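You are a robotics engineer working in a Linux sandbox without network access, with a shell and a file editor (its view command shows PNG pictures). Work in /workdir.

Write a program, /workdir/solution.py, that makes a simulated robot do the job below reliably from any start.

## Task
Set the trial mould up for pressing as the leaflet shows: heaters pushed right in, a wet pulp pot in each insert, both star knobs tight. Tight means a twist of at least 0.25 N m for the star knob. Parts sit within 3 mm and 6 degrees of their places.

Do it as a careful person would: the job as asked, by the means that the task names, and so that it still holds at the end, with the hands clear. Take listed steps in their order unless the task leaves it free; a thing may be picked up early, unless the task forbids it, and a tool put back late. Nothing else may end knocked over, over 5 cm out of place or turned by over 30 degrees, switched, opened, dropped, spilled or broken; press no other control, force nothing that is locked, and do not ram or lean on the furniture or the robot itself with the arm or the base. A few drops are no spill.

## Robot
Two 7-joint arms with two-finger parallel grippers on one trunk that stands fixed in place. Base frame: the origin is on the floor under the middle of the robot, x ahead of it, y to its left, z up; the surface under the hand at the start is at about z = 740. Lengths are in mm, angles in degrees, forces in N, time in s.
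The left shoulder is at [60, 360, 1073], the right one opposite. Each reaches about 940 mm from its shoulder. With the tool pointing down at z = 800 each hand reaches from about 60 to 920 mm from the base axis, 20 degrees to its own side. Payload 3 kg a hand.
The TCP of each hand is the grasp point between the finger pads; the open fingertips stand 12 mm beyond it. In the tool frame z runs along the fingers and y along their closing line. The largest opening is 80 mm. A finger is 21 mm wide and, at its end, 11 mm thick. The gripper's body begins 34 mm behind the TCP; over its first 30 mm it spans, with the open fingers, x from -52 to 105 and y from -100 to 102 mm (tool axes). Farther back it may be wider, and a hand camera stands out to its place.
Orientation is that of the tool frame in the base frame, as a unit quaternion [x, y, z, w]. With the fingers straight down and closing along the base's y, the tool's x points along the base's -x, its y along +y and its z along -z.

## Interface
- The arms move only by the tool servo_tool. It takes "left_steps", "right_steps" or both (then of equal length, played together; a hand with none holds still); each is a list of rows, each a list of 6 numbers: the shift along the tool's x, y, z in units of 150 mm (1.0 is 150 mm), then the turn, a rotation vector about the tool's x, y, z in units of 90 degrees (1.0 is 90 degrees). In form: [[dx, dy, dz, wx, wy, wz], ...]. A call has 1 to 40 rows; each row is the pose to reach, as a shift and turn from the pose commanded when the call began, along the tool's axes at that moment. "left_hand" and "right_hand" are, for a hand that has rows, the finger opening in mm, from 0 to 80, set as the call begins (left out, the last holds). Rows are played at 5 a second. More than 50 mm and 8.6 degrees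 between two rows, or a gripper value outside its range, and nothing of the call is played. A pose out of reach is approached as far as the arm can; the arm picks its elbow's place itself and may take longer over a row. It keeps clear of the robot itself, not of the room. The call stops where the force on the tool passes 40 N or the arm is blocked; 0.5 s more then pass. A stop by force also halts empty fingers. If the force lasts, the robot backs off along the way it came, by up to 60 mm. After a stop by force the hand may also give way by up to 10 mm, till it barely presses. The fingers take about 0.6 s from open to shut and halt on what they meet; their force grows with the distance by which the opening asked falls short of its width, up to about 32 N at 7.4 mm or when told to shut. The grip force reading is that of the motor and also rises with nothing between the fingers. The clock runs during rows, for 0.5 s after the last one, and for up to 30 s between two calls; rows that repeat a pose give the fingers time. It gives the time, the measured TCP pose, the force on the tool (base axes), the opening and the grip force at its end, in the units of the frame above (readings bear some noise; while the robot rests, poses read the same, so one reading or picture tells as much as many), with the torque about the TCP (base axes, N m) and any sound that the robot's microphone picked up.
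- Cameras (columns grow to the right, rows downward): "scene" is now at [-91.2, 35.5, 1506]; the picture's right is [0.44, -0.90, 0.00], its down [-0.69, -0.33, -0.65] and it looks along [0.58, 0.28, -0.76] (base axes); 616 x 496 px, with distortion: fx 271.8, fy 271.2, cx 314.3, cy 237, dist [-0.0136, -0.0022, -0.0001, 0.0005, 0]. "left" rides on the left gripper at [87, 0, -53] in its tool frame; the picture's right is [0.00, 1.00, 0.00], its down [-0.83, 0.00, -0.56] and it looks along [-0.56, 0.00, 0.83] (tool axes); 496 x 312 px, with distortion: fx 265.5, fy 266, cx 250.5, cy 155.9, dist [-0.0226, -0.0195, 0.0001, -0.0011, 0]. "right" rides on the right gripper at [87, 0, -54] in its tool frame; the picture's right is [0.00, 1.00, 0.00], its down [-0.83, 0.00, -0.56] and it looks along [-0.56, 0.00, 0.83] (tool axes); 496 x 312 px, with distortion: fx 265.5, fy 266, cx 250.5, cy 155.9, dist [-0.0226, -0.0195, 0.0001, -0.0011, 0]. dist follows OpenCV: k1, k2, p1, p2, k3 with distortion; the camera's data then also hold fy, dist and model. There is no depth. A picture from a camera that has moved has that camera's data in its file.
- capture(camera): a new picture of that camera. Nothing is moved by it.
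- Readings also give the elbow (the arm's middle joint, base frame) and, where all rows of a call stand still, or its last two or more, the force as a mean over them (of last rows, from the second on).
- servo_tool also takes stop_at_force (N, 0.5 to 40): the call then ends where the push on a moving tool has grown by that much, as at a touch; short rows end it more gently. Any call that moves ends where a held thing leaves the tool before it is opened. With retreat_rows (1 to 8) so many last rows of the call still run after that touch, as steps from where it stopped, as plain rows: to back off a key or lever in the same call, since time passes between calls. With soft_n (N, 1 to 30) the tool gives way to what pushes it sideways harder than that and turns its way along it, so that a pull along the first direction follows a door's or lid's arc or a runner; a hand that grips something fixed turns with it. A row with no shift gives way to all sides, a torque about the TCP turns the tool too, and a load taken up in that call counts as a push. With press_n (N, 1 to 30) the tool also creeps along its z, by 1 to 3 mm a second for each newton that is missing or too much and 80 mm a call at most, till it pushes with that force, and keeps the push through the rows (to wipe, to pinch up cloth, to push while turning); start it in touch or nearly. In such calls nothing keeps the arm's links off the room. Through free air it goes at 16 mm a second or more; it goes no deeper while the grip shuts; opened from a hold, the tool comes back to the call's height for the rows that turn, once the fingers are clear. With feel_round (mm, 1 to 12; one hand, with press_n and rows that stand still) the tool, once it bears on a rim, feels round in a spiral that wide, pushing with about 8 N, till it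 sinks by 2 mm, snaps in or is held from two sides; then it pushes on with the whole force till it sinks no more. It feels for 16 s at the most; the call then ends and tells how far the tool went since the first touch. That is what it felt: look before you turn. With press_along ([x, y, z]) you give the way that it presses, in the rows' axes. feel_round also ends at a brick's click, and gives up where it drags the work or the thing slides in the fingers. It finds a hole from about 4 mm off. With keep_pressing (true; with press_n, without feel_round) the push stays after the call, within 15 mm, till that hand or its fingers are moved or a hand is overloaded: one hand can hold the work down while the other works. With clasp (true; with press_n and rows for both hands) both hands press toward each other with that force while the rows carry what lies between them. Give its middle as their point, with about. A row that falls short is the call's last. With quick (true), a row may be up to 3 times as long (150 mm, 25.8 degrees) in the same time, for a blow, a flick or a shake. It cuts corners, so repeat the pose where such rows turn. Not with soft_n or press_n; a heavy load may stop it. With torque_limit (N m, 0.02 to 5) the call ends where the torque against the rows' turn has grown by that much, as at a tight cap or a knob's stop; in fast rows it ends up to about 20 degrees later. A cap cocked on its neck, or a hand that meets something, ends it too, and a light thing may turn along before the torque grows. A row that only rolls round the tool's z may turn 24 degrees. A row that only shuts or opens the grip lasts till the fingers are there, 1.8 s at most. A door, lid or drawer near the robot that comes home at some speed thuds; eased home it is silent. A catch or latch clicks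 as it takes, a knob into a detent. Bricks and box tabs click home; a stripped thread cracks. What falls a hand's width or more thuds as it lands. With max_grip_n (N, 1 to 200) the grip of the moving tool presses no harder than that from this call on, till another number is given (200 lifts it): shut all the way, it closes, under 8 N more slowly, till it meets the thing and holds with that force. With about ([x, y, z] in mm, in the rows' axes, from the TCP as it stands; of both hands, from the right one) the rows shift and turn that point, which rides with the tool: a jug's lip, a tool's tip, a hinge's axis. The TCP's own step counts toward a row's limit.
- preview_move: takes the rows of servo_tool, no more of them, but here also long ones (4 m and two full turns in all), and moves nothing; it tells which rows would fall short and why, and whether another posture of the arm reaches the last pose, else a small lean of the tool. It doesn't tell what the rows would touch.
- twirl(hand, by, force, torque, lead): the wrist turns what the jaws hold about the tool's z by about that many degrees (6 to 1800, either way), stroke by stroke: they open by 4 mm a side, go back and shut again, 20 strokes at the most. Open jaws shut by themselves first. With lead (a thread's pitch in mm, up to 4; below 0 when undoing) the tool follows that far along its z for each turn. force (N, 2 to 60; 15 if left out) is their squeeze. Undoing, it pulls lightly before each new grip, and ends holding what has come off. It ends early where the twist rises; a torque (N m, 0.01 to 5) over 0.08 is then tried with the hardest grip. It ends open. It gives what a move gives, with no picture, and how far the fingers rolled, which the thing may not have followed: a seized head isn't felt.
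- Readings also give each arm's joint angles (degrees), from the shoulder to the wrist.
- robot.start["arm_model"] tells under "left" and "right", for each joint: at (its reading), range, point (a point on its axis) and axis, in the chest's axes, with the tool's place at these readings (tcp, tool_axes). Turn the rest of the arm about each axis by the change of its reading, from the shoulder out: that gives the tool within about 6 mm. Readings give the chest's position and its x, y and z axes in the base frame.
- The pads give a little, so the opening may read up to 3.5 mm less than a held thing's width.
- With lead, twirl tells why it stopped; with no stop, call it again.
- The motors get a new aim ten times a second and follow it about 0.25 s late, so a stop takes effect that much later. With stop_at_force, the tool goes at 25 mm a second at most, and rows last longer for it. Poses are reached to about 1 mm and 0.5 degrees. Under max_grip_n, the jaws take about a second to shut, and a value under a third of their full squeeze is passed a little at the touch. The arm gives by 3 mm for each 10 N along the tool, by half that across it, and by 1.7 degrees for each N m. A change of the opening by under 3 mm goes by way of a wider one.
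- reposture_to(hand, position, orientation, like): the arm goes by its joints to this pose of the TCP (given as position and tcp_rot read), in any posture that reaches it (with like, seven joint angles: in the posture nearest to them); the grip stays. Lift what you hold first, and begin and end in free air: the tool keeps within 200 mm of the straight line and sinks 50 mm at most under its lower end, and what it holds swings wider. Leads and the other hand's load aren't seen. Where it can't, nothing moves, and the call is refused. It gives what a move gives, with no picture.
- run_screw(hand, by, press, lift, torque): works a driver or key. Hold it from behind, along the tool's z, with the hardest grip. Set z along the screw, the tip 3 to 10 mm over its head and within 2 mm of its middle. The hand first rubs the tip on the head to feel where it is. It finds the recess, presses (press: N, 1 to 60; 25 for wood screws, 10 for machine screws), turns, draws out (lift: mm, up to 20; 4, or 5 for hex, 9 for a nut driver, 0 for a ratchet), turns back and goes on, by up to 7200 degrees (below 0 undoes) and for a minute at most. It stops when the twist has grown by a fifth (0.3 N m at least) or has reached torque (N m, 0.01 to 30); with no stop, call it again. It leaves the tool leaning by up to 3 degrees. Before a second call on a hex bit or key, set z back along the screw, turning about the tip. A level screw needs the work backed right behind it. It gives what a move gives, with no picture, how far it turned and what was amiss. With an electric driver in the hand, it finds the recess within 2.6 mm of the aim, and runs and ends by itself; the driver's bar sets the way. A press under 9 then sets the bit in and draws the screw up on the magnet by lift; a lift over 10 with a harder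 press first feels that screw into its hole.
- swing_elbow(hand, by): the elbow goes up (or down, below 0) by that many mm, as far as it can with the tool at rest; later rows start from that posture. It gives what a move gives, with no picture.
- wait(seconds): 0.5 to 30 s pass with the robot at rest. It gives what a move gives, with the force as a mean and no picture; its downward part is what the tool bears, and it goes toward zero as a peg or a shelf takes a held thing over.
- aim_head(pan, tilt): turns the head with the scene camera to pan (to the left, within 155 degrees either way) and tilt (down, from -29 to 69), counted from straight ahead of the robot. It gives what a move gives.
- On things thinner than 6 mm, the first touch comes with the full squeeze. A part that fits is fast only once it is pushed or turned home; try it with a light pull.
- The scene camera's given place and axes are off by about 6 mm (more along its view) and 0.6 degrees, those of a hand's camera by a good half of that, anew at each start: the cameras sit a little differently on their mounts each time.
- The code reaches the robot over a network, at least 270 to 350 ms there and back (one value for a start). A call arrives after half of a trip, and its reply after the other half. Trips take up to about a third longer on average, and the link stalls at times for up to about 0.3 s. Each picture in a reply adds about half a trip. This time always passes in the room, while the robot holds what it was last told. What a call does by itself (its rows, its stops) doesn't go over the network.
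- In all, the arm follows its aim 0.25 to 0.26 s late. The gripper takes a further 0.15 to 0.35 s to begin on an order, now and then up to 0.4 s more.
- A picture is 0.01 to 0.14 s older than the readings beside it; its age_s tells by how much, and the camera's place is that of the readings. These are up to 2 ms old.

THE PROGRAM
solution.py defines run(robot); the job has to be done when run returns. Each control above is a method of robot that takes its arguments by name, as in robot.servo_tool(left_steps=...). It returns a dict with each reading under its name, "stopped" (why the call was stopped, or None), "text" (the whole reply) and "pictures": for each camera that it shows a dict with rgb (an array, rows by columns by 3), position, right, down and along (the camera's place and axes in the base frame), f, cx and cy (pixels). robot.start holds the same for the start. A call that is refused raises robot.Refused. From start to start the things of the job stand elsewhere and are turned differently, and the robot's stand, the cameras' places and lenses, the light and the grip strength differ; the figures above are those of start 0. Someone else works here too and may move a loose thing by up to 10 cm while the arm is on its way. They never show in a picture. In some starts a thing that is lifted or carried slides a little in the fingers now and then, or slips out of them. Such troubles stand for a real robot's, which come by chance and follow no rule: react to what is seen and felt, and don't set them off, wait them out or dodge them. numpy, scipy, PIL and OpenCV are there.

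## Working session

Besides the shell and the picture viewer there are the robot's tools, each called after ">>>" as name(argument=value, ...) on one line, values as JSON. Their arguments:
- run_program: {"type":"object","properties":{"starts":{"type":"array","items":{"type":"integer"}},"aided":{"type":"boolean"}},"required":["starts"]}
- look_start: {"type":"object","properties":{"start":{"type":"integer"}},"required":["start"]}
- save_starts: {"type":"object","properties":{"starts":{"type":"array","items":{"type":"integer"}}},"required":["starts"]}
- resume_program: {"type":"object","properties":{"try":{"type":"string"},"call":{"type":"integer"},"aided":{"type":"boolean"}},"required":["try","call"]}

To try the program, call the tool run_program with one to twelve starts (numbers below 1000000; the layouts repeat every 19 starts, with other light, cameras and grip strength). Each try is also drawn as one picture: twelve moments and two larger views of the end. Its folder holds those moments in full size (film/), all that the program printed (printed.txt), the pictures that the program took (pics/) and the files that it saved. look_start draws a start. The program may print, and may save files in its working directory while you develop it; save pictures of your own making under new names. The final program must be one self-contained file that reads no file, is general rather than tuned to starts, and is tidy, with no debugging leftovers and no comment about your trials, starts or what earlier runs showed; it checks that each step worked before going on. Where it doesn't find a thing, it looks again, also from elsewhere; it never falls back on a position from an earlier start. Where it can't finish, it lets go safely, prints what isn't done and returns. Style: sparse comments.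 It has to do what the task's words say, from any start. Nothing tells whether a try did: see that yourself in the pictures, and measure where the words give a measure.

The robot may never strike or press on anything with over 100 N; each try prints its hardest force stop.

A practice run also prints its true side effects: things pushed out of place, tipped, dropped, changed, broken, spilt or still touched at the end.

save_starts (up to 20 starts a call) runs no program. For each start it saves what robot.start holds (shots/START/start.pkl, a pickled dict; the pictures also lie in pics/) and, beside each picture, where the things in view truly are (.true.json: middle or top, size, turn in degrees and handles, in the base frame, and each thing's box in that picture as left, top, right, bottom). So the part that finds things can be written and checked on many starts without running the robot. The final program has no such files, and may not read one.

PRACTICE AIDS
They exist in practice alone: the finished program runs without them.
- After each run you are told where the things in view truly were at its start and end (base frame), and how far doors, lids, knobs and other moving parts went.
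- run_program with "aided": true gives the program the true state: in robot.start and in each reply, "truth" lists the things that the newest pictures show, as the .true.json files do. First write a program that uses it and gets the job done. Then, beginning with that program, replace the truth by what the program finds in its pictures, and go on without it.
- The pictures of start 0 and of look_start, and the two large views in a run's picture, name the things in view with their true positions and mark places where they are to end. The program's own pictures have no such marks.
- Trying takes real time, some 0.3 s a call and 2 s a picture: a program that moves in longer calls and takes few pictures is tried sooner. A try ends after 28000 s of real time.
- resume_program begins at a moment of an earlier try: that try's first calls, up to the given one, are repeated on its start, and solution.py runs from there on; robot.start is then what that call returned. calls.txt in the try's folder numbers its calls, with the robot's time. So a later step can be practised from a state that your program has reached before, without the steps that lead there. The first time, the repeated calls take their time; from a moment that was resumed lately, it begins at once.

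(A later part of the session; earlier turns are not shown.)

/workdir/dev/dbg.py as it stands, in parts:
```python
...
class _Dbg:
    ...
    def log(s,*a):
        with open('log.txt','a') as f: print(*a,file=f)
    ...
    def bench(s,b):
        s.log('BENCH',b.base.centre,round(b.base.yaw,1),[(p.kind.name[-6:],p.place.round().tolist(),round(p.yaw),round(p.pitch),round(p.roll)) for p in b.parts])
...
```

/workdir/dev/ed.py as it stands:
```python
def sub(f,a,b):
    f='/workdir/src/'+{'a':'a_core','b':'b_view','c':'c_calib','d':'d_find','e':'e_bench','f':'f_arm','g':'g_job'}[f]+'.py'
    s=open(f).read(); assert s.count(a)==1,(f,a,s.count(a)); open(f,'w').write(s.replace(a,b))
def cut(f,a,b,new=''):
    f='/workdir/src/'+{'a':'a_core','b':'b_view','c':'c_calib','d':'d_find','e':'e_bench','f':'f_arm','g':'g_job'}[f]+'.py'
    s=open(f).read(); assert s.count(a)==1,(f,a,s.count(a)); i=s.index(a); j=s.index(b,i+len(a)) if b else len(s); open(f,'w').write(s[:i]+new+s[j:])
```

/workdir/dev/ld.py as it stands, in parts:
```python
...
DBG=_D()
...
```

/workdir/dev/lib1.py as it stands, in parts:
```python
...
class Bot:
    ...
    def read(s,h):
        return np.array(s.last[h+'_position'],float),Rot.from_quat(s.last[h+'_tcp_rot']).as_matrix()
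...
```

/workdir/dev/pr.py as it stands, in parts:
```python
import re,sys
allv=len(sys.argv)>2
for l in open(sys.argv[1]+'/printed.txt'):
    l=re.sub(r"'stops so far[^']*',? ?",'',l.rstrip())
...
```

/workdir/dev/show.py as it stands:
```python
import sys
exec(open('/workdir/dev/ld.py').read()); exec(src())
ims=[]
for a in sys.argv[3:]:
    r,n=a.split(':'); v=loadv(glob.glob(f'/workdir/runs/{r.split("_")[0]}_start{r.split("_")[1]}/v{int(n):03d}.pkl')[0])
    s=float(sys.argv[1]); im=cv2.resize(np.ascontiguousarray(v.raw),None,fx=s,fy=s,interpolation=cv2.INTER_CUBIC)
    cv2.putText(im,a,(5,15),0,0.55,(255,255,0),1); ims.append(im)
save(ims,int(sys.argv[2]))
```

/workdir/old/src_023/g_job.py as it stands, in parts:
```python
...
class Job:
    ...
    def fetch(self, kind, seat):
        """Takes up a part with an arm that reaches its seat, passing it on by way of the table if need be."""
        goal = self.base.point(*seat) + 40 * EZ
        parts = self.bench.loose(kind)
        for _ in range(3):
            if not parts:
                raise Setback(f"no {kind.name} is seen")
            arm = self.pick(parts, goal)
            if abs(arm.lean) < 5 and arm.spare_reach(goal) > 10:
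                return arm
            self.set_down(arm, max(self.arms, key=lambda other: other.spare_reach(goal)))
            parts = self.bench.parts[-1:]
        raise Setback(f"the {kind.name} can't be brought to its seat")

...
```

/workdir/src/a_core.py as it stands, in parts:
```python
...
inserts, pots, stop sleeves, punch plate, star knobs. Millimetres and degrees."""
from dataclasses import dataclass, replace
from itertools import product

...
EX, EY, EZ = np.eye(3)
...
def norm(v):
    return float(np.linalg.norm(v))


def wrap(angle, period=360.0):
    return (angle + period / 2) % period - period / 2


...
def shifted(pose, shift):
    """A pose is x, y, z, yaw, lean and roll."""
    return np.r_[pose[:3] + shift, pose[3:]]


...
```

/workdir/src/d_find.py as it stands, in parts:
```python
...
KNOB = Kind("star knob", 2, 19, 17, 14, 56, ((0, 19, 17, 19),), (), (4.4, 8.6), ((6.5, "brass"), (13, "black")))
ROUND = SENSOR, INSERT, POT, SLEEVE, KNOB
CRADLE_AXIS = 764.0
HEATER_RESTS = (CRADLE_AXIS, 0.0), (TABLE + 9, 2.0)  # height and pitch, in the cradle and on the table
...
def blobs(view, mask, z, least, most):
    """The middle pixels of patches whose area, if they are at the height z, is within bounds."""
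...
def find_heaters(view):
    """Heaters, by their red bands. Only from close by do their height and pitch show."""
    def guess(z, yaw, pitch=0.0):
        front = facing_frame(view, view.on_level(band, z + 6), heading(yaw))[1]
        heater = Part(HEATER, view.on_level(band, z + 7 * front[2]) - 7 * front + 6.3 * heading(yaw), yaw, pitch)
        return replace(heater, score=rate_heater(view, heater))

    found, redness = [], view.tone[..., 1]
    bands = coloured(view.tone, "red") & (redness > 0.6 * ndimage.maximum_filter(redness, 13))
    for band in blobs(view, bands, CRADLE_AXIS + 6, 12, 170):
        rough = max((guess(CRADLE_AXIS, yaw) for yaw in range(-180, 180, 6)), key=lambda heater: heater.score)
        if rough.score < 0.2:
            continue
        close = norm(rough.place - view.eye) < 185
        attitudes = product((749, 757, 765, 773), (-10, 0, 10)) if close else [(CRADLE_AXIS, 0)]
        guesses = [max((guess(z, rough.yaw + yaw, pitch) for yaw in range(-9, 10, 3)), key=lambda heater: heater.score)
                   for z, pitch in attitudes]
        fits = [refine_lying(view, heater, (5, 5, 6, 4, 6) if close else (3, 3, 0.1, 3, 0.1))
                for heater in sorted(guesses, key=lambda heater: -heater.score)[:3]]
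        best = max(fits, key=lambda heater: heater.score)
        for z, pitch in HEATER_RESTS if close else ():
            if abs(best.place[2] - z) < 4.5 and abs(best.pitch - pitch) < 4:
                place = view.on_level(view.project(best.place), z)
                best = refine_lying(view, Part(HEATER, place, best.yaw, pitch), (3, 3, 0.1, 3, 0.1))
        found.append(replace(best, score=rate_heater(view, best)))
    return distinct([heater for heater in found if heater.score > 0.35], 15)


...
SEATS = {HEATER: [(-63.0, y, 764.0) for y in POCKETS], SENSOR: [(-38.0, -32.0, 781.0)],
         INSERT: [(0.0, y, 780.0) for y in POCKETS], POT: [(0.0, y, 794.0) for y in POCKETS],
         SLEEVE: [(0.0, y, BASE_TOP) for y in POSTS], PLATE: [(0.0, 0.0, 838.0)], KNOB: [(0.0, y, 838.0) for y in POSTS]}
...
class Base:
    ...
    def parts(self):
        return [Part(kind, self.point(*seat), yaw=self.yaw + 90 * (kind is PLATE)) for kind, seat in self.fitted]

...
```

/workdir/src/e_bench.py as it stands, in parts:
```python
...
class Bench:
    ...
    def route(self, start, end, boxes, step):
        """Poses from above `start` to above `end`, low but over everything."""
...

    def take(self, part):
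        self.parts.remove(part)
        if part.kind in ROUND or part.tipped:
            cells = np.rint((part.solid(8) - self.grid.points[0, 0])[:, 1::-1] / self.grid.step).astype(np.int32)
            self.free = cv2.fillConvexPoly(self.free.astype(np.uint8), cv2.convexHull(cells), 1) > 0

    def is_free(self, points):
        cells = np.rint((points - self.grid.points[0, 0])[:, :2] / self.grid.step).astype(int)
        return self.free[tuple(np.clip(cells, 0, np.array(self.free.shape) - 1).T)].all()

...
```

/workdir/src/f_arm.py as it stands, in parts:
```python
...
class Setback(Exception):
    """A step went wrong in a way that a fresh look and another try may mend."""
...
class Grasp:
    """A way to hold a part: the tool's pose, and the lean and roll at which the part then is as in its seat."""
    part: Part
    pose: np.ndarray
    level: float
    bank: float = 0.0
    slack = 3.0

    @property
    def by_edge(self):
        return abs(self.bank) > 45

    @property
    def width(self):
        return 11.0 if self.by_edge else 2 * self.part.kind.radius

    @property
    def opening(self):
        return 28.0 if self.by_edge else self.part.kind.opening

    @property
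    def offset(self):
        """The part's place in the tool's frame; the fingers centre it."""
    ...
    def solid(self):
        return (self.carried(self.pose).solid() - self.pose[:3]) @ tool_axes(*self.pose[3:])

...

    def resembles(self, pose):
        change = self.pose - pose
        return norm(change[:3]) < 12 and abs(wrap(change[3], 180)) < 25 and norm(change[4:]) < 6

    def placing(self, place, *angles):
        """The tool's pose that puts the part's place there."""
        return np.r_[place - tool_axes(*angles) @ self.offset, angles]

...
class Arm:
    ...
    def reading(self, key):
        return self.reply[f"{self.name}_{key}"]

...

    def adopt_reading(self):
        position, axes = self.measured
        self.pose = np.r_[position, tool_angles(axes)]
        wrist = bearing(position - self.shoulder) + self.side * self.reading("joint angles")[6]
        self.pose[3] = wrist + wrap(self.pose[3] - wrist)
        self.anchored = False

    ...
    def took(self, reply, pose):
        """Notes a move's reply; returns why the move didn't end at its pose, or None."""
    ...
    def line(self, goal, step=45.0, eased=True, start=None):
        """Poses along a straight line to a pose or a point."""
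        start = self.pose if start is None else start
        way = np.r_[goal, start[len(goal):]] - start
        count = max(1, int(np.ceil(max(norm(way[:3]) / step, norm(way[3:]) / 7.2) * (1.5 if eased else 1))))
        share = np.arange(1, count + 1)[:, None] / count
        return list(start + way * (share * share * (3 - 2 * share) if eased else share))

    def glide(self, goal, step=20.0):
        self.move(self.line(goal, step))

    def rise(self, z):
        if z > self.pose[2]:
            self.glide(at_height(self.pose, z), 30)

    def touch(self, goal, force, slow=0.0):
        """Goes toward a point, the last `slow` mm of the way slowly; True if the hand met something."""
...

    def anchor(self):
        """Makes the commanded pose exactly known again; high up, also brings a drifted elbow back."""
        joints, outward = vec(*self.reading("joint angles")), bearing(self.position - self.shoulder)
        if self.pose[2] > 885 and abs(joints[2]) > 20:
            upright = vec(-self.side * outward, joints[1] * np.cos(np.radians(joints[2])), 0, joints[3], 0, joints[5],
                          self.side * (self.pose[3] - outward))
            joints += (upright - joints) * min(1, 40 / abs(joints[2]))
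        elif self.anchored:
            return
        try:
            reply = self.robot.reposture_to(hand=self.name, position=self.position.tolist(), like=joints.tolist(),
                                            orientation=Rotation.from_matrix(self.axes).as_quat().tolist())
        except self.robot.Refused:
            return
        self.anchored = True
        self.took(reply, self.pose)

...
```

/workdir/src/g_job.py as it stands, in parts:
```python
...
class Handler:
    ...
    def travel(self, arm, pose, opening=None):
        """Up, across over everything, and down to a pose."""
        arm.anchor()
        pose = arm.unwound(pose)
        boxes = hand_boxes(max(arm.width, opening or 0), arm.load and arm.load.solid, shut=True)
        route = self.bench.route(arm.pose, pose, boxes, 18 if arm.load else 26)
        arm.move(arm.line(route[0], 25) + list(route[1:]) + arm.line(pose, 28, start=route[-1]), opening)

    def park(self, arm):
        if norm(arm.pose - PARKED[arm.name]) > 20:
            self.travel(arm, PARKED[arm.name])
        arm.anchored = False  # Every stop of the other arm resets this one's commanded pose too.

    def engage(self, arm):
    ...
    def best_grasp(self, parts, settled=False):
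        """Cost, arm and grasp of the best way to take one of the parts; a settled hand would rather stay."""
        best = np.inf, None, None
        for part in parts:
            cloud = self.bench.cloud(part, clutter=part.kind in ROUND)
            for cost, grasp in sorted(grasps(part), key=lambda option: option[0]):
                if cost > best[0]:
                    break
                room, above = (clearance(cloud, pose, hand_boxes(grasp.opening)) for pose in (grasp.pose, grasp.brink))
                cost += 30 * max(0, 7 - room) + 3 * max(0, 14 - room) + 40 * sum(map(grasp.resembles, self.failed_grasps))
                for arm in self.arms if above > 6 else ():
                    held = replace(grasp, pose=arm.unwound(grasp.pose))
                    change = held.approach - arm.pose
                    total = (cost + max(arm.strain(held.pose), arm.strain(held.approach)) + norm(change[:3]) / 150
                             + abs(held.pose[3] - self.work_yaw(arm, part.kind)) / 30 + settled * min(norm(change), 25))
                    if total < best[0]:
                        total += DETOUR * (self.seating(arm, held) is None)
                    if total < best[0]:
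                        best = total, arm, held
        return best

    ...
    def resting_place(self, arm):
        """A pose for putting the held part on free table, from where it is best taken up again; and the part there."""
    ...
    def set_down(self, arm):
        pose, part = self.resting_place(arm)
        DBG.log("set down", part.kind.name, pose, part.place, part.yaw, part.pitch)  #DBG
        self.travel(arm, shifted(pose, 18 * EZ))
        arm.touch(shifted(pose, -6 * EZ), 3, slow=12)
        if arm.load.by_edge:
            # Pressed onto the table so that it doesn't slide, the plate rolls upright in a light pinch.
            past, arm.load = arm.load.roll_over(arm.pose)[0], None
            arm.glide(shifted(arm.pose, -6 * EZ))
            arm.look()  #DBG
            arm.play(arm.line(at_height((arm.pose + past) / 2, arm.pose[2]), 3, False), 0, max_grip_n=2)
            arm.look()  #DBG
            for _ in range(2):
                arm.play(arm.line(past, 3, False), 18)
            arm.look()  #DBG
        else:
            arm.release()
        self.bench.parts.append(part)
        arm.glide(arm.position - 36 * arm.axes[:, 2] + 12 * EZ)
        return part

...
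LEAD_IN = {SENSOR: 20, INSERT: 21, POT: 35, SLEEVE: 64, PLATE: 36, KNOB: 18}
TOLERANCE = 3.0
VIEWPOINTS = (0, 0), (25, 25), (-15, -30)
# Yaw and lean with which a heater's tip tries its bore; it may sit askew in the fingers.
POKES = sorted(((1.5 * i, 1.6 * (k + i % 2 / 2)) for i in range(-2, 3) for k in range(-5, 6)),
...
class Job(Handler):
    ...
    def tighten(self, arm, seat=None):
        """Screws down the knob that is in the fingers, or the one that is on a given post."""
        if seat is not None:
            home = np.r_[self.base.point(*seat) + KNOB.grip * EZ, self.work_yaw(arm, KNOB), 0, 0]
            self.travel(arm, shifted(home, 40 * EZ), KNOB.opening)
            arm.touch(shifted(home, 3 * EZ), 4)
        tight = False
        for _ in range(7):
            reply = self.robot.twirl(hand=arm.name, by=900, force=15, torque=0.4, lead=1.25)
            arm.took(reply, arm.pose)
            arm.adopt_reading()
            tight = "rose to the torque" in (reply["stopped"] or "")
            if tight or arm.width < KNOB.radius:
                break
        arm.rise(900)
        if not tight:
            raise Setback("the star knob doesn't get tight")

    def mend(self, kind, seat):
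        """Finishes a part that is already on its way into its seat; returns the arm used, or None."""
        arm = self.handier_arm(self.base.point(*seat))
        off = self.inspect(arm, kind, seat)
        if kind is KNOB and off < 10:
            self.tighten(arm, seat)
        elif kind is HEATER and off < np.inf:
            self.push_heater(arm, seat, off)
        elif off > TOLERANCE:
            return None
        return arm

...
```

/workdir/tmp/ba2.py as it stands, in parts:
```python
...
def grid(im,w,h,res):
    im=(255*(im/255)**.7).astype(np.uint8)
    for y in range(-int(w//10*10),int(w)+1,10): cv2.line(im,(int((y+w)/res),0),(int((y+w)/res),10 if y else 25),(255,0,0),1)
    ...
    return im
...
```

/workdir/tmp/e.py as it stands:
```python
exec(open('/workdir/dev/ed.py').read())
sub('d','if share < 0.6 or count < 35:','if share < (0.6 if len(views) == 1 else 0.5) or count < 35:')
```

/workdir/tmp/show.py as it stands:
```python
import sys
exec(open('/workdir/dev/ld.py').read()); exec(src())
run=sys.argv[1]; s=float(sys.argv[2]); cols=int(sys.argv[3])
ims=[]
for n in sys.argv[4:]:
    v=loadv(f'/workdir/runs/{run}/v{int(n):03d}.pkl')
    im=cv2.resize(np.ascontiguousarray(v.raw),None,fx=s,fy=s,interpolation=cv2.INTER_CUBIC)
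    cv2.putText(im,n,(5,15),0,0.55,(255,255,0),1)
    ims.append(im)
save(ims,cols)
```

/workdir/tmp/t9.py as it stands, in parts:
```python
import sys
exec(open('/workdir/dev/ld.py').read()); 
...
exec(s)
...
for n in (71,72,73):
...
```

```bash
cd /workdir && sed -n 225,280p runs/050_start84/log.txt | grep -v "^base fit\|anchor<" | cut -c1-230 | head -30; sed -n 318,372p runs/050_start84/log.txt | grep -v "^base fit\|anchor<" | cut -c1-230
```

```text
  M 397.7 l play<touch<fit_heater<advance aim [384.3 163.6 767. ] 2 1 0 d [-13.3   0.4   0.1] r [-0.  -0.  -0.1] F [0.0, -0.5, -0.5] T [0.0, 0.01, 0.0] w 16.5 26.8 J [24, 17, 3, 159, -21, 4, 50] ['stopped in row 5 (left hand): the
  M 398.9 l play<move<glide<fit_heater aim [365.  163.6 767. ] 2 1 0 d [-0.2 -0.7  0.4] r [-0.1  0.1  0.1] F [-0.4, -0.1, 0.0] T [0.0, 0.0, 0.0] w 16.5 26.0 J [26, 17, 2, 160, -21, 3, 50] 
  M 400.0 l play<move<glide<fit_heater aim [365.2 163.6 767. ] 0 3 0 d [ 0.7  0.6 -0.5] r [-0.   0.3  0.1] F [-0.2, 0.9, 0.3] T [0.01, 0.05, -0.02] w 16.5 26.2 J [32, 17, -4, 160, -24, 0, 52] 
  M 402.0 l play<touch<fit_heater<advance aim [384.2 163.7 767. ] 0 3 0 d [-12.8  -0.9  -0.8] r [ 0.1 -0.2  0.1] F [0.3, 0.5, -0.2] T [0.03, 0.05, 0.02] w 16.5 26.2 J [33, 18, -6, 159, -24, 0, 53] ['stopped in row 6 (left hand): t
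  M 403.3 l play<move<glide<fit_heater aim [365.4 163.6 767. ] 0 3 0 d [0.1 1.1 0.7] r [ 0.1 -0.2  0.1] F [0.4, 0.7, -0.9] T [-0.01, 0.03, -0.03] w 16.5 26.0 J [35, 17, -6, 160, -24, 0, 53] 
  M 404.3 l play<move<glide<fit_heater aim [365.4 163.6 767. ] -1 -1 0 d [-0.2  1.1  0.9] r [ 0.1 -0.1 -0. ] F [0.1, 0.6, 0.0] T [0.0, 0.03, 0.02] w 16.5 26.0 J [20, 17, 7, 159, -20, 5, 46] 
  M 406.0 l play<touch<fit_heater<advance aim [384.4 163.7 767. ] -1 -1 0 d [-16.   -0.1  -0.7] r [ 0.1 -0.1 -0. ] F [-0.6, 0.5, -0.1] T [0.02, -0.03, 0.0] w 16.5 26.0 J [20, 17, 7, 158, -20, 6, 46] ['stopped in row 4 (left hand):
  M 407.2 l play<move<glide<fit_heater aim [362.4 163.6 767. ] -1 -1 0 d [-0.4  0.2  0.3] r [0.1 0.  0.2] F [0.8, 0.7, -1.1] T [0.02, 0.08, -0.02] w 16.5 26.3 J [21, 17, 7, 159, -21, 5, 47] 
  M 408.3 l play<move<glide<fit_heater aim [365.4 163.6 767. ] 2 -1 0 d [ 0.2 -0.8 -0.3] r [0.  0.  0.1] F [0.4, -0.2, -0.7] T [0.02, 0.0, 0.0] w 16.5 26.1 J [21, 17, 7, 159, -19, 5, 48] 
  M 410.0 l play<touch<fit_heater<advance aim [384.4 163.6 767. ] 2 -1 0 d [-16.7  -1.1   0.3] r [ 0.  0. -0.] F [-0.3, -0.3, -0.3] T [-0.05, 0.01, -0.01] w 16.5 25.7 J [20, 17, 7, 158, -19, 5, 48] ['stopped in row 4 (left hand): 
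  M 411.2 l play<move<glide<fit_heater aim [361.7 163.6 767. ] 2 -1 0 d [-0.7  1.2 -1.1] r [ 0.1  0.  -0. ] F [-0.2, 0.4, 0.1] T [-0.02, 0.0, -0.03] w 16.5 26.1 J [21, 17, 7, 160, -19, 5, 48] 
  M 412.5 l play<move<glide<fit_heater aim [365.5 163.6 767. ] 0 -3 0 d [ 1.2 -0.8  1.2] r [0.  0.  0.1] F [-0.1, -0.2, 0.3] T [-0.04, 0.0, 0.0] w 16.5 26.5 J [14, 17, 13, 158, -16, 8, 43] 
  M 413.9 l play<touch<fit_heater<advance aim [384.5 163.7 767. ] 0 -3 0 d [-15.6   0.2   0.3] r [ 0.  -0.1 -0.1] F [0.6, 0.0, -0.9] T [0.0, 0.0, 0.0] w 16.5 25.6 J [14, 17, 13, 158, -16, 9, 43] ['stopped in row 3 (left hand): the
  M 415.1 l play<move<glide<fit_heater aim [362.9 163.6 767. ] 0 -3 0 d [-0.4  1.1 -0.1] r [ 0.  -0.1 -0.1] F [0.3, -0.7, -0.4] T [0.02, 0.0, 0.02] w 16.5 25.9 J [15, 17, 13, 158, -16, 8, 44] 
  M 416.4 l play<move<glide<fit_heater aim [365.2 163.6 767. ] -1 2 0 d [-1.8  1.   0.1] r [ 0.  -0.   0.1] F [0.6, 0.4, 0.3] T [-0.01, 0.01, -0.01] w 16.5 26.2 J [30, 17, -2, 160, -25, 1, 51] 
  M 418.3 l play<touch<fit_heater<advance aim [384.2 163.7 767. ] -1 2 0 d [-13.4   0.3  -0.8] r [0.  0.1 0.1] F [-0.2, 0.3, 0.1] T [0.01, 0.01, 0.03] w 16.5 26.3 J [29, 17, -2, 159, -24, 2, 50] ['stopped in row 5 (left hand): the
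  M 419.6 l play<move<glide<fit_heater aim [364.8 163.6 767. ] -1 2 0 d [0.7 0.6 1.2] r [0.  0.1 0.1] F [-0.5, -0.9, -0.5] T [0.01, 0.02, 0.01] w 16.5 26.2 J [30, 17, -2, 160, -25, 1, 51] 
  M 420.6 l play<move<glide<fit_heater aim [365.2 163.6 767. ] 2 2 0 d [0.5 0.7 1. ] r [ 0.1  0.1 -0.3] F [1.3, 1.5, -0.7] T [-0.01, 0.04, -0.02] w 16.5 26.1 J [30, 17, -2, 160, -24, 1, 53] 
  M 422.6 l play<touch<fit_heater<advance aim [384.2 163.6 767. ] 2 2 0 d [-12.9  -1.1   1.1] r [-0.   0.1  0.1] F [-0.9, -0.1, -0.5] T [0.0, -0.03, -0.03] w 16.5 25.9 J [29, 17, -2, 159, -23, 2, 52] ['stopped in row 5 (left hand)
  M 423.8 l play<move<glide<fit_heater aim [365.3 163.6 767. ] 2 2 0 d [-0.7  0.6 -0.3] r [-0.   0.1  0.1] F [-1.1, -0.4, -0.9] T [0.05, -0.02, 0.02] w 16.5 26.0 J [30, 17, -2, 160, -23, 1, 53] 
  M 425.1 l play<move<glide<fit_heater aim [365.5 163.6 767. ] -1 -2 0 d [ 1.  -0.8 -0.3] r [-0.   0.1 -0.1] F [-0.4, -0.3, -0.1] T [0.0, 0.03, -0.01] w 16.5 26.0 J [16, 17, 12, 158, -18, 8, 44] 
  M 426.6 l play<touch<fit_heater<advance aim [384.5 163.7 767. ] -1 -2 0 d [-15.9   0.6  -0.4] r [ 0.1 -0.1 -0. ] F [-0.7, -0.3, -0.4] T [-0.04, 0.01, -0.01] w 16.5 26.5 J [15, 17, 12, 158, -18, 8, 43] ['stopped in row 4 (left ha
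  M 427.9 l play<move<glide<fit_heater aim [362.6 163.6 767. ] -1 -2 0 d [0.5 0.2 0.7] r [ 0.1 -0.1 -0. ] F [0.4, -0.8, -0.4] T [-0.01, -0.01, -0.02] w 16.5 26.4 J [16, 17, 12, 159, -18, 7, 44] 
  M 428.9 l play<move<glide<fit_heater aim [365.5 163.6 767. ] 2 -2 0 d [-0.1 -0.5 -0.4] r [ 0.   0.1 -0.1] F [-0.7, 0.1, 0.0] T [-0.01, 0.04, -0.01] w 16.5 25.9 J [16, 17, 11, 158, -17, 7, 46] 
  M 430.6 l play<touch<fit_heater<advance aim [384.5 163.7 767. ] 2 -2 0 d [-15.3   0.2  -0.8] r [ 0.   0.  -0.3] F [-0.4, -0.5, -0.3] T [0.0, 0.01, 0.01] w 16.5 26.2 J [16, 17, 11, 158, -17, 8, 45] ['stopped in row 4 (left hand):
  M 431.9 l play<move<glide<fit_heater aim [363.2 163.6 767. ] 2 -2 0 d [ 0.2 -0.6 -0.6] r [ 0.   0.  -0.3] F [-0.4, 0.1, -1.1] T [0.0, -0.02, 0.0] w 16.5 25.5 J [17, 17, 11, 159, -17, 7, 46] 
  M 433.1 l play<move<glide<fit_heater aim [365.1 163.6 767. ] 0 5 0 d [-0.8  1.3  0.2] r [-0.2 -0.1  0.1] F [0.4, -0.2, -0.7] T [0.0, 0.0, 0.0] w 16.5 26.7 J [41, 18, -12, 161, -27, -3, 56] 
  M 435.2 l play<touch<fit_heater<advance aim [384.1 163.7 767. ] 0 5 0 d [-11.3   0.2   0.1] r [-0.1 -0.2 -0. ] F [-1.0, -0.5, -0.3] T [0.01, -0.02, -0.02] w 16.5 26.0 J [39, 18, -11, 160, -27, -2, 55] ['stopped in row 6 (left ha
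  M 436.5 l play<move<glide<fit_heater aim [366.8 163.6 767. ] 0 5 0 d [-1.2 -1.3  0.9] r [-0.1 -0.1  0.1] F [0.1, 0.8, -0.5] T [0.0, 0.01, 0.04] w 16.5 26.1 J [40, 18, -12, 161, -27, -3, 56] 
  M 437.5 l play<move<glide<fit_heater aim [365.2 163.6 767. ] -1 4 0 d [ 0.5 -0.3  0.4] r [-0.3 -0.1  0.1] F [-0.5, 0.6, -0.6] T [-0.04, 0.03, 0.01] w 16.5 26.3 J [36, 18, -8, 160, -27, -2, 54] 
STEP 0 heater (-63.0, 64.0, 764.0)
  M 557.5 r play<move<travel<park aim [ 400. -500.  980.] -0 0 0 d [-0.6 -0.9  0.1] r [ 0.1 -0.1  0.1] F [0.3, 1.4, 0.5] T [-0.04, -0.02, 0.0] w 20.4 0.1 J [-2, -26, -22, 158, -12, 47, -13] 
  M 563.7 l play<move<travel<view_base aim [429.1 133.1 895. ] 0 0 0 d [ 1.8 -0.1  0.9] r [0.1 0.  0.3] F [-0.4, -0.5, -0.7] T [-0.01, -0.03, 0.02] w 79.8 0.0 J [-7, -1, 38, 150, 1, 31, 31] 
  P v066
misplaced heater []
  M 568.7 l play<move<travel<view_base aim [454.4 157.5 895. ] 0 0 0 d [ 0.1  0.1 -1.2] r [-0.   0.1  0.2] F [-0.1, 0.4, -0.2] T [0.06, -0.01, 0.0] w 79.8 0.2 J [-9, 1, 36, 148, -1, 31, 28] 
  P v067
misplaced heater []
  M 573.7 l play<move<travel<view_base aim [414.4 102.4 895. ] 0 0 0 d [-1.4  0.2 -0.4] r [ 0.1  0.  -0. ] F [-0.1, 0.3, 0.0] T [-0.01, 0.01, 0.04] w 79.8 0.0 J [-4, 0, 40, 149, 0, 31, 36] 
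  P v068
misplaced heater []
jutting 0
grasp left heater [ 533.38 -165.8   767.5   -93.21    0.      0.  ] 0 5
  M 582.0 l play<move<travel<pick aim [ 533.4 -165.8  815.5] -93 0 0 d [-1.  -0.4 -0.1] r [ 0.2  0.2 -0. ] F [0.2, -0.4, 0.7] T [-0.04, -0.02, 0.04] w 36.5 0.1 J [18, 55, 39, 85, -40, 54, -24] 
  P v069 heater [535.0, -196.0, 748.0] y176 t88
  M 585.0 l play<move<glide<rise aim [ 533.4 -165.8  925.5] -93 0 0 d [-1.  -1.   1.4] r [ 0.   0.2 -0. ] F [0.6, 0.5, 0.5] T [0.03, -0.03, -0.01] w 36.5 0.1 J [15, 46, 43, 86, -34, 62, -27] 
  P v070 heater [535.0, -196.0, 748.0] y176 t88
sight heater [ 537.78 -156.92  764.  ] [ 4.4   8.88 -0.  ] 0.62 [-93.62   0.     0.  ]
grasp left heater [ 537.78 -156.92  767.5   -93.62   -0.      0.  ] 0 29
  M 591.8 l play<move<travel<pick aim [ 537.8 -156.9  815.5] -94 0 0 d [ 0. -1.  0.] r [0.  0.  0.2] F [-0.2, 0.1, -0.7] T [0.03, 0.01, -0.02] w 36.5 0.0 J [43, 46, 5, 88, -5, 45, -44] 
  P v071 heater [535.0, -196.0, 748.0] y176 t88
  M 594.8 l play<move<glide<rise aim [ 537.8 -156.9  925.5] -94 0 0 d [ 0.7  0.4 -0.5] r [-0.2  0.   0.2] F [-0.4, 0.3, -0.5] T [0.0, 0.0, -0.02] w 36.5 0.1 J [42, 36, 6, 88, -4, 56, -44] 
  P v072 heater [535.0, -196.0, 748.0] y176 t88
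  M 599.6 l play<move<glide<sight aim [ 537.8 -156.9  815.5] -94 0 0 d [-0.1  0.   0.5] r [-0.2  0.   0.2] F [0.6, -0.7, 0.2] T [-0.03, 0.01, 0.02] w 36.5 0.1 J [44, 46, 4, 89, -4, 45, -44] 
sight heater [ 537.72 -155.3   764.  ] [-0.06  1.62 -0.  ] 0.63 [-93.53   0.     0.  ]
grasp left heater [ 537.72 -155.3   767.5   -93.53   -0.      0.  ] 0 5
  M 601.0 l play<move<pick<fetch aim [ 537.7 -155.3  805.9] -94 0 0 d [ 0.4 -0.7  0.1] r [-0.2  0.   0.1] F [0.2, 0.4, -0.5] T [0.0, -0.01, -0.03] w 36.5 0.2 J [44, 47, 4, 89, -4, 45, -44] 
  M 603.6 l play<touch<pick<fetch aim [ 537.7 -155.3  767.5] -94 0 0 d [-1.4 -0.3 -0.6] r [-0.2 -0.2  0.1] F [0.4, 0.2, -0.6] T [0.0, -0.01, 0.01] w 36.5 0.0 J [44, 51, 4, 87, -5, 42, -44] 
  M 605.7 l play<grip<pick<fetch aim [ 537.7 -155.3  767.5] -94 0 0 d [-0.3  0.4  1.9] r [-0.2 -0.2  0.1] F [0.2, -0.5, 2.9] T [0.0, -0.04, 0.03] w 0.0 18.1 J [44, 51, 4, 88, -5, 42, -44] 
  M 607.5 l play<set_fingers<grip<pick aim [ 537.7 -155.3  767.5] -94 0 0 d [ 0.7 -0.4  0.8] r [-0.2 -0.2  0.1] F [0.7, 0.4, -0.7] T [-0.02, 0.01, 0.01] w 35.8 0.1 J [44, 51, 4, 87, -5, 41, -44] 
SETBACK grasp failed
  M 609.2 l play<move<glide<pick aim [ 537.7 -155.3  815.5] -94 0 0 d [0.5 1.2 0.4] r [-0.2 -0.1  0.1] F [0.3, -0.6, 0.1] T [0.01, 0.0, -0.03] w 35.8 0.1 J [43, 46, 5, 89, -5, 45, -44] 
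grasp left heater [ 538.45 -155.34  767.42  -93.53   -0.    -12.  ] 0 21
  M 611.0 l play<move<travel<pick aim [ 548.4 -156.   814.4] -94 -0 -12 d [-0.4  0.1  2.3] r [-0.  0.  0.] F [-0.6, 0.5, 1.0] T [0.0, -0.05, 0.02] w 35.8 0.0 J [38, 53, 9, 76, 1, 61, -50] 
  P v073 heater [538.0, -197.0, 748.0] y180 t88
  M 614.1 l play<move<glide<rise aim [ 548.4 -156.   924.4] -94 -0 -12 d [-0.3  1.5 -0.6] r [-0.   0.   0.1] F [-0.7, 0.0, -0.3] T [0.02, 0.0, -0.01] w 35.8 0.0 J [37, 44, 10, 75, 1, 71, -49] 
  P v074 heater [538.0, -197.0, 748.0] y180 t88
  M 619.1 l play<move<glide<sight aim [ 548.4 -156.   814.4] -94 -0 -12 d [ 0.7 -0.2  0.3] r [-0.  0.  0.] F [-0.1, 0.5, -0.2] T [-0.02, 0.03, 0.0] w 35.8 0.0 J [39, 53, 8, 75, 2, 61, -50] 
sight heater [ 539.83 -157.13  764.  ] [ 2.11 -1.83  0.  ] 0.58 [-89.4   0.    0. ]
grasp left heater [ 540.56 -157.12  767.42  -89.4    -0.    -12.  ] 0 26
  M 620.5 l play<move<pick<fetch aim [ 548.5 -157.   805. ] -89 0 -12 d [-1.5 -0.2 -1.2] r [-0.  -0.1 -0.1] F [-0.4, 0.4, 0.4] T [0.03, 0.0, -0.03] w 35.8 0.1 J [39, 54, 8, 75, 3, 60, -47] 
  M 623.1 l play<touch<pick<fetch aim [ 540.6 -157.1  767.4] -89 0 -12 d [ 0.4 -0.2  0.8] r [-0.1  0.  -0.1] F [0.6, -0.6, -0.2] T [0.01, 0.02, 0.02] w 35.8 0.0 J [40, 56, 8, 76, 2, 56, -46] 
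  M 625.2 l play<grip<pick<fetch aim [ 540.6 -157.1  767.4] -89 0 -12 d [-0.3 -1.7  1.4] r [-0.1  0.  -0.1] F [0.6, 0.0, 3.3] T [-0.02, -0.01, 0.01] w 0.0 20.5 J [40, 56, 8, 76, 2, 56, -46] 
  M 627.0 l play<set_fingers<grip<pick aim [ 540.6 -157.1  767.4] -89 0 -12 d [-0.4 -0.2  0.3] r [-0.1  0.  -0.1] F [0.1, -1.1, -0.4] T [0.0, 0.0, -0.05] w 36.1 0.1 J [40, 56, 8, 76, 2, 56, -46] 
SETBACK grasp failed
  M 628.7 l play<move<glide<pick aim [ 550.5 -157.   814.4] -89 0 -12 d [ 0.2  0.1 -0.8] r [-0.3 -0.1  0.1] F [1.0, 0.1, 0.2] T [0.02, 0.0, 0.0] w 36.1 0.1 J [39, 53, 8, 75, 2, 60, -46] 
grasp left heater [ 539.1  -157.14  767.42  -89.4    -0.     12.  ] 0 21
```

```bash
cd /workdir && grep -n "P v05[3-5]" runs/050_start88/log.txt; python3 dev/show.py 1.6 2 050_88:54 050_88:63 050_88:60 050_88:64
```

```text
279:  P v053 insert [365.0, 663.0, 760.0] y-80 t0
281:  P v054 heater [527.0, 250.0, 764.0] y-90 t90 insert [554.0, 250.0, 890.0] y-80 t0 d base [555.0, 250.0, 794.0] y-90 t0
289:  P v055 heater [527.0, 314.0, 764.0] y-90 t90 insert [555.0, 250.0, 800.0] y-80 t0 d base [555.0, 250.0, 794.0] y-90 t0
```

View /workdir/tmp/m.png

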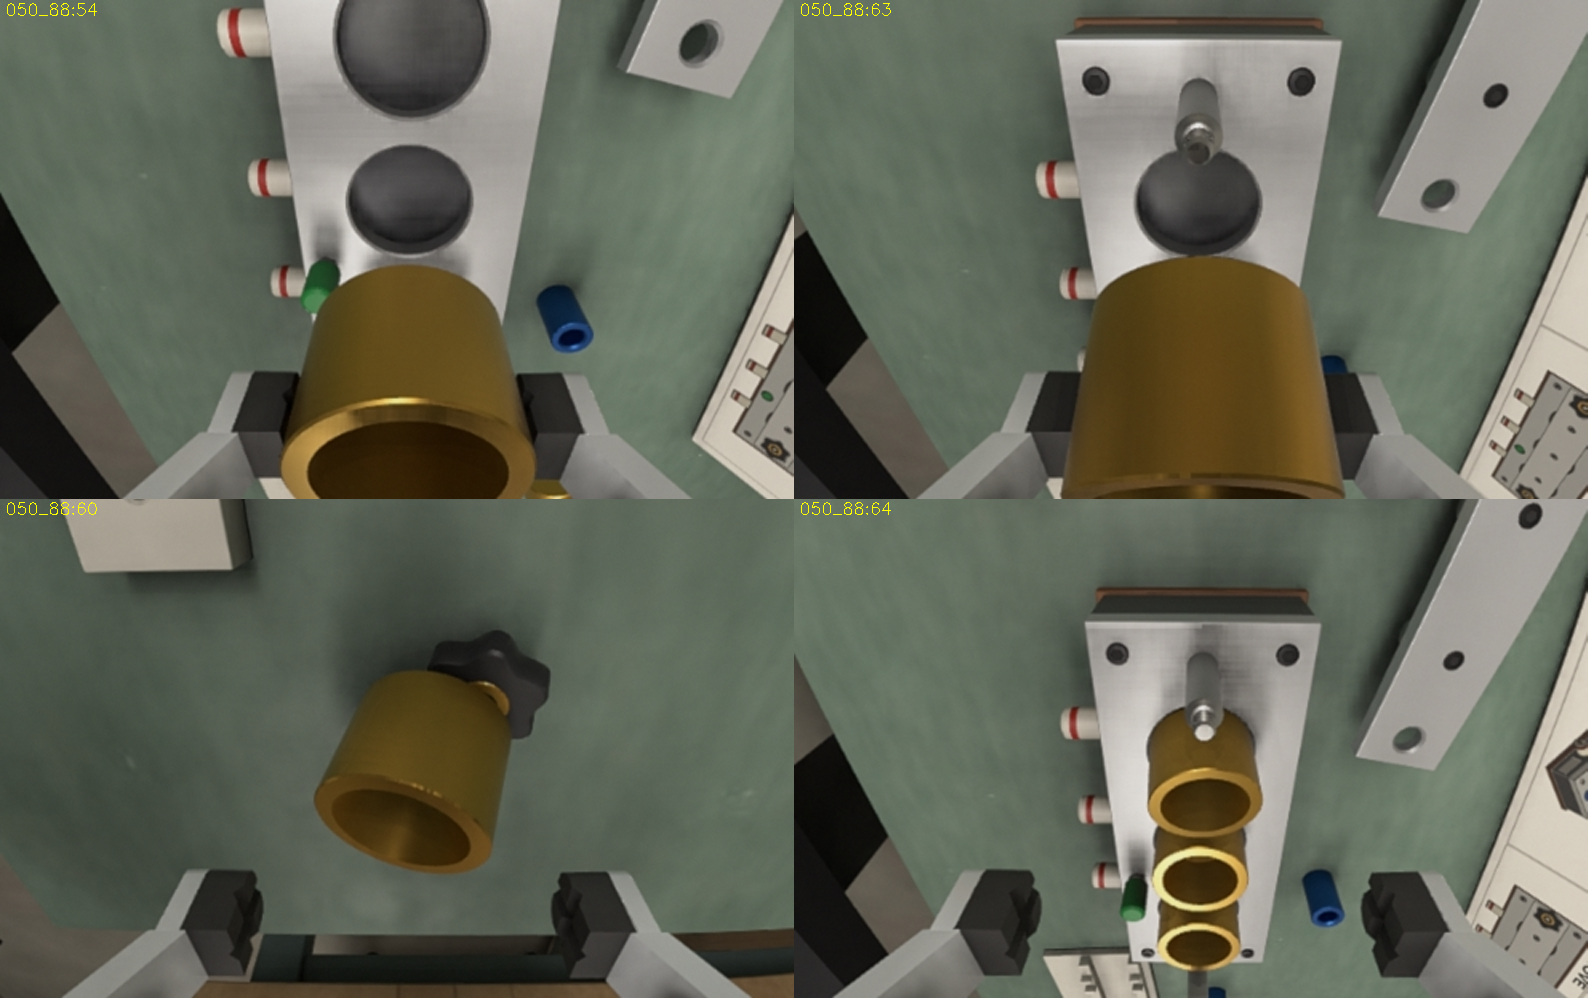

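```bash
cd /workdir && cat > tmp/slips.py <<'EOF'
import glob,re,numpy as np
seen=set()
for f in sorted(glob.glob('/workdir/runs/0[2-5]*/log.txt')):
    L=open(f).read().split('\n'); base=None
    for i,l in enumerate(L):
        if l.startswith('BENCH'):
            m=re.match(r'BENCH \[\s*([\d.]+)\s+([-\d.]+)',l); base=np.array([float(m[1]),float(m[2])])
        if l.startswith('SETBACK') and 'slipped' in l and base is not None:
            p=L[i-1]; m=re.search(r'M ([\d.]+) (\w) (\S+) aim \[(.*?)\].*? d \[(.*?)\]',p)
            if not m: continue
            pos=np.array(m[4].split(),float)+np.array(m[5].split(),float)
            rel=pos[:2]-base
            key=(f.split('_start')[1].split('/')[0],l,round(pos[0]/30))
            if key in seen: continue
            seen.add(key)
            print(f.split('/')[-2],m[1],m[3].split('<')[-1],l[12:22],rel.round(),round(pos[2]),'OVER BASE' if abs(rel[0])<70 and abs(rel[1])<145 else '')
EOF
python3 tmp/slips.py; ls -d runs/04[0-9]* runs/05*
```

```text
023_start31 169.6 set_down insert sli [-148.  170.] 812 
023_start31 548.7 present pot slippe [-89. 317.] 814 
023_start32 429.5 fit_heater heater sli [-143.  -65.] 809 
023_start37 169.3 fit_heater heater sli [ -77. -246.] 811 
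024_start32 1129.2 present sleeve sli [  -1. -107.] 898 OVER BASE
024_start32 1195.0 present sleeve sli [  84. -145.] 823 
030_start20 114.7 present punch plat [ -6. 538.] 794 
030_start34 78.5 present punch plat [249. 399.] 794 
030_start34 170.2 set_down punch plat [272. 410.] 812 
030_start34 493.4 present punch plat [-178.  384.] 794 
040_start72 152.4 present heater sli [-99. -57.] 840 
040_start72 708.4 present sleeve sli [ 145. -319.] 818 
043_start21 835.2 set_down pot slippe [-46. 432.] 811 
043_start21 1404.2 set_down sleeve sli [-155.   76.] 833 
046_start80 160.3 present heater sli [-176. -166.] 810 
046_start80 989.7 present star knob  [ 117. -224.] 828 
046_start82 965.7 present sleeve sli [ -92. -389.] 816 
046_start82 1099.6 set_down sleeve sli [115. -13.] 834 
050_start83 296.2 present insert sli [-130.  327.] 820 
050_start84 77.8 set_down insert sli [-103.   96.] 829 
050_start84 255.2 present heater sli [-96. -99.] 871 
050_start88 79.1 set_down insert sli [-3. 49.] 862 OVER BASE
runs/040_start58
runs/040_start62
runs/040_start72
runs/041_start35
runs/042_start35
runs/043_start21
runs/044_start26
runs/045_start26
runs/046_start76
runs/046_start77
runs/046_start78
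runs/046_start79
runs/046_start80
runs/046_start82
runs/047_start79
runs/048_start82
runs/049_start82
runs/050_start83
runs/050_start84
runs/050_start85
runs/050_start86
runs/050_start87
runs/050_start88
runs/051_start83
```

```bash
cd /workdir && cat > tmp/e1.py <<'EOF'
exec(open('/workdir/dev/ed.py').read())
# knob
sub('a','from dataclasses import dataclass, replace\n','import re\nfrom dataclasses import dataclass, replace\n')
cut('g','        tight = False\n        for _ in range(7):','    def mend(','''        pose, twist = arm.pose.copy(), 0.0
        for call in range(7):
            twist = arm.twirl(900, force=15 if seat is None and call < 3 else 30)
            if twist >= TIGHT or arm.width < KNOB.radius:
                break
            pose[2:4] = np.clip(arm.pose[2], SEATS[KNOB][0][2] + KNOB.grip + 1, pose[2]), arm.pose[3]
            arm.glide(pose)
        arm.rise(900)
        if twist < TIGHT:
            raise Setback("the star knob doesn't get tight")

''')
sub('g','TOLERANCE = 3.0\n','TOLERANCE = 3.0\nTIGHT = 0.3\n')
sub('f','''    def anchor(self):''','''    def twirl(self, by, force, torque=0.4):
        """Screws down what is in the fingers; returns the twist (N m) that ended it, or zero."""
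        reply = self.robot.twirl(hand=self.name, by=by, force=force, torque=torque, lead=1.25)
        self.took(reply, self.pose)
        self.adopt_reading()
        stopped = reply["stopped"] or ""
        told = re.search(r"at about ([\\d.]+) N m", stopped)
        return float(told[1]) if told else torque * ("rose to the torque" in stopped)

    def anchor(self):''')
# elbow
sub('g','''arm.line(pose, 28, start=route[-1]), opening)
''','''arm.line(pose, 28, start=route[-1]), opening)
        if arm.cramped:
            arm.rise(890)
            for _ in range(2):
                arm.anchor()
            arm.glide(pose)
''')
sub('f','''    def adopt_reading(self):''','''    @property
    def cramped(self):
        """Whether the elbow is swung out and all but fully bent."""
        joints = self.reading("joint angles")
        return abs(joints[2]) > 35 and joints[3] > 160

    def adopt_reading(self):''')
cut('f','    def resembles(self, pose):','    def placing(','''    def likeness(self, pose):
        """1 for a tool pose that differs only in its yaw, 2 for the same one."""
        change = self.pose - pose
        return (norm(change[:3]) < 12 and norm(change[4:]) < 6) * (1 + (abs(wrap(change[3], 180)) < 25))

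''')
sub('g','40 * sum(map(grasp.resembles, self.failed_grasps))','22 * sum(map(grasp.likeness, self.failed_grasps))')
# set-down
sub('g','''        pose, part = self.resting_place(arm)
        DBG.log("set down", part.kind.name, pose, part.place, part.yaw, part.pitch)  #DBG
        self.travel(arm, shifted(pose, 18 * EZ))
        arm.touch(shifted(pose, -6 * EZ), 3, slow=12)
''','''        for _ in range(3):
            pose, part = self.resting_place(arm)
            DBG.log("set down", part.kind.name, pose, part.place, part.yaw, part.pitch)  #DBG
            self.travel(arm, shifted(pose, 45 * EZ))
            arm.touch(shifted(pose, -6 * EZ), 3, slow=12)
            if arm.pose[2] < pose[2] + 12:
                break
            self.bench.mark(part, 30, free=False)
''')
cut('e','    def take(self, part):','    def is_free(','''    def mark(self, part, margin, free):
        """Notes whether the table under and around a part is free."""
        cells = np.rint((part.solid(margin) - self.grid.points[0, 0])[:, 1::-1] / self.grid.step).astype(np.int32)
        self.free = cv2.fillConvexPoly(self.free.astype(np.uint8), cv2.convexHull(cells), int(free)) > 0

    def take(self, part):
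        self.parts.remove(part)
        if part.kind in ROUND or part.tipped:
            self.mark(part, 8, free=True)

''')
# heaters
sub('d','''    for band in blobs(view, bands, CRADLE_AXIS + 6, 12, 170):''','''    bands = cv2.morphologyEx(bands.astype(np.uint8), cv2.MORPH_CLOSE, np.ones((7, 7)))
    for band in blobs(view, bands, CRADLE_AXIS + 6, 9, 170):''')
sub('d','if close else [(CRADLE_AXIS, 0)]','if close else HEATER_RESTS')
EOF
cp -r src old/src_051; python3 tmp/e1.py; python3 tmp/t9.py
```

```text
71
rough [ 537.8 -151.   764. ] -84 0.3184376163720796 136.22552473739503
[(array([ 536.7, -161.8,  748.2]), -93, 2, np.float64(0.86)), (array([ 536.5, -165.6,  747. ]), -93, -11, np.float64(0.65)), (array([ 536.9, -160.4,  749.8]), -93, 3, np.float64(0.87))] Part(kind=Kind(name='heater', count=3, radius=9, height=9, grip=3.5, opening=36, flanks=((-13, 8.87, 12.7, 8.87), (13, 6, 82, 6)), arcs=((-8.14, 9.22), (-4.35, 9.22), (12.7, 8.87), (82.1, 5.5)), rims=(), colours=(), body=()), place=array([ 536.8, -161.1,  749. ]), yaw=np.float64(-93.26362768684439), pitch=np.float64(2.017405151830523), roll=0.0, score=0.6321858086609983)
true Part(kind=Kind(name='heater', count=3, radius=9, height=9, grip=3.5, opening=36, flanks=((-13, 8.87, 12.7, 8.87), (13, 6, 82, 6)), arcs=((-8.14, 9.22), (-4.35, 9.22), (12.7, 8.87), (82.1, 5.5)), rims=(), colours=(), body=()), place=array([ 536.8, -161.1,  749. ]), yaw=np.float64(-93.27047038249279), pitch=np.float64(2.0176009037601252), roll=0.0, score=np.float64(0.872093023255814)) 0.6327285473033892 (np.float64(0.6327285473033892), np.float64(1.0))
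[[-0.3100000023841858, 0.7200000286102295, 0.05000000074505806], [0.5600000023841858, 0.14000000059604645, 0.05000000074505806], [0.550000011920929, 0.14000000059604645, 0.05000000074505806], [0.5400000214576721, 0.14000000059604645, 0.05000000074505806]]
72
rough [ 703.4 -104.6  764. ] -84 0.15522699922425975 270.991239140877
rough [ 360. -108.  764.] 0 0.5756670599250583 288.3480282284394
[(array([ 361.3, -108.2,  764. ]), 1, 0, np.float64(0.77)), (array([ 347.5, -111. ,  749. ]), 0, 2, np.float64(0.76))] Part(kind=Kind(name='heater', count=3, radius=9, height=9, grip=3.5, opening=36, flanks=((-13, 8.87, 12.7, 8.87), (13, 6, 82, 6)), arcs=((-8.14, 9.22), (-4.35, 9.22), (12.7, 8.87), (82.1, 5.5)), rims=(), colours=(), body=()), place=array([ 361.3, -108.2,  764. ]), yaw=np.float64(1.1298400516460223), pitch=np.float64(-0.0036441029376650634), roll=0.0, score=0.6688783942094212)
rough [ 702.1 -122.9  764. ] 108 0.11288456511091652 273.40709758257077
rough [ 537.4 -156.   764. ] -90 0.5151648369936895 234.76741114607023
[(array([ 536.6, -161.1,  749. ]), -93, 2, np.float64(0.95)), (array([ 537.7, -155.3,  764. ]), -94, 0, np.float64(0.64))] Part(kind=Kind(name='heater', count=3, radius=9, height=9, grip=3.5, opening=36, flanks=((-13, 8.87, 12.7, 8.87), (13, 6, 82, 6)), arcs=((-8.14, 9.22), (-4.35, 9.22), (12.7, 8.87), (82.1, 5.5)), rims=(), colours=(), body=()), place=array([ 536.6, -161.1,  749. ]), yaw=np.float64(-93.12221481956942), pitch=np.float64(2.0066405780813774), roll=0.0, score=0.7013082477454301)
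true Part(kind=Kind(name='heater', count=3, radius=9, height=9, grip=3.5, opening=36, flanks=((-13, 8.87, 12.7, 8.87), (13, 6, 82, 6)), arcs=((-8.14, 9.22), (-4.35, 9.22), (12.7, 8.87), (82.1, 5.5)), rims=(), colours=(), body=()), place=array([ 536.6, -161.1,  749. ]), yaw=np.float64(-93.12040239815218), pitch=np.float64(2.006269182898513), roll=0.0, score=np.float64(0.9418604651162791)) 0.7009528254768228 (np.float64(0.7009528254768228), np.float64(1.0))
[[-0.33000001311302185, 0.7699999809265137, 0.009999999776482582], [0.6200000047683716, 0.14000000059604645, 0.03999999910593033], [0.6200000047683716, 0.15000000596046448, 0.03999999910593033], [0.6299999952316284, 0.14000000059604645, 0.03999999910593033]]
73
rough [ 542. -153.  764.] -84 0.38123995376535924 139.22338880113824
[(array([ 537.8, -164.8,  747.6]), -90, 2, np.float64(0.9)), (array([ 537.6, -168.1,  746.8]), -86, -10, np.float64(0.65)), (array([ 538.2, -163.1,  749.5]), -90, 2, np.float64(0.88))] Part(kind=Kind(name='heater', count=3, radius=9, height=9, grip=3.5, opening=36, flanks=((-13, 8.87, 12.7, 8.87), (13, 6, 82, 6)), arcs=((-8.14, 9.22), (-4.35, 9.22), (12.7, 8.87), (82.1, 5.5)), rims=(), colours=(), body=()), place=array([ 538.1, -163.5,  749. ]), yaw=np.float64(-89.59548539181274), pitch=np.float64(2.0081075476563854), roll=0.0, score=0.658641971819737)
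true Part(kind=Kind(name='heater', count=3, radius=9, height=9, grip=3.5, opening=36, flanks=((-13, 8.87, 12.7, 8.87), (13, 6, 82, 6)), arcs=((-8.14, 9.22), (-4.35, 9.22), (12.7, 8.87), (82.1, 5.5)), rims=(), colours=(), body=()), place=array([ 537.7, -163.4,  749. ]), yaw=np.float64(-93.82389876956468), pitch=np.float64(2.00167908756126), roll=0.0, score=np.float64(0.5581395348837209)) 0.5946559799304506 (np.float64(0.5946559799304506), np.float64(1.0))
[[-0.28999999165534973, 0.7699999809265137, 0.03999999910593033], [0.6499999761581421, 0.14000000059604645, 0.05000000074505806], [0.6700000166893005, 0.14000000059604645, 0.05000000074505806], [0.6700000166893005, 0.14000000059604645, 0.05000000074505806]]
```

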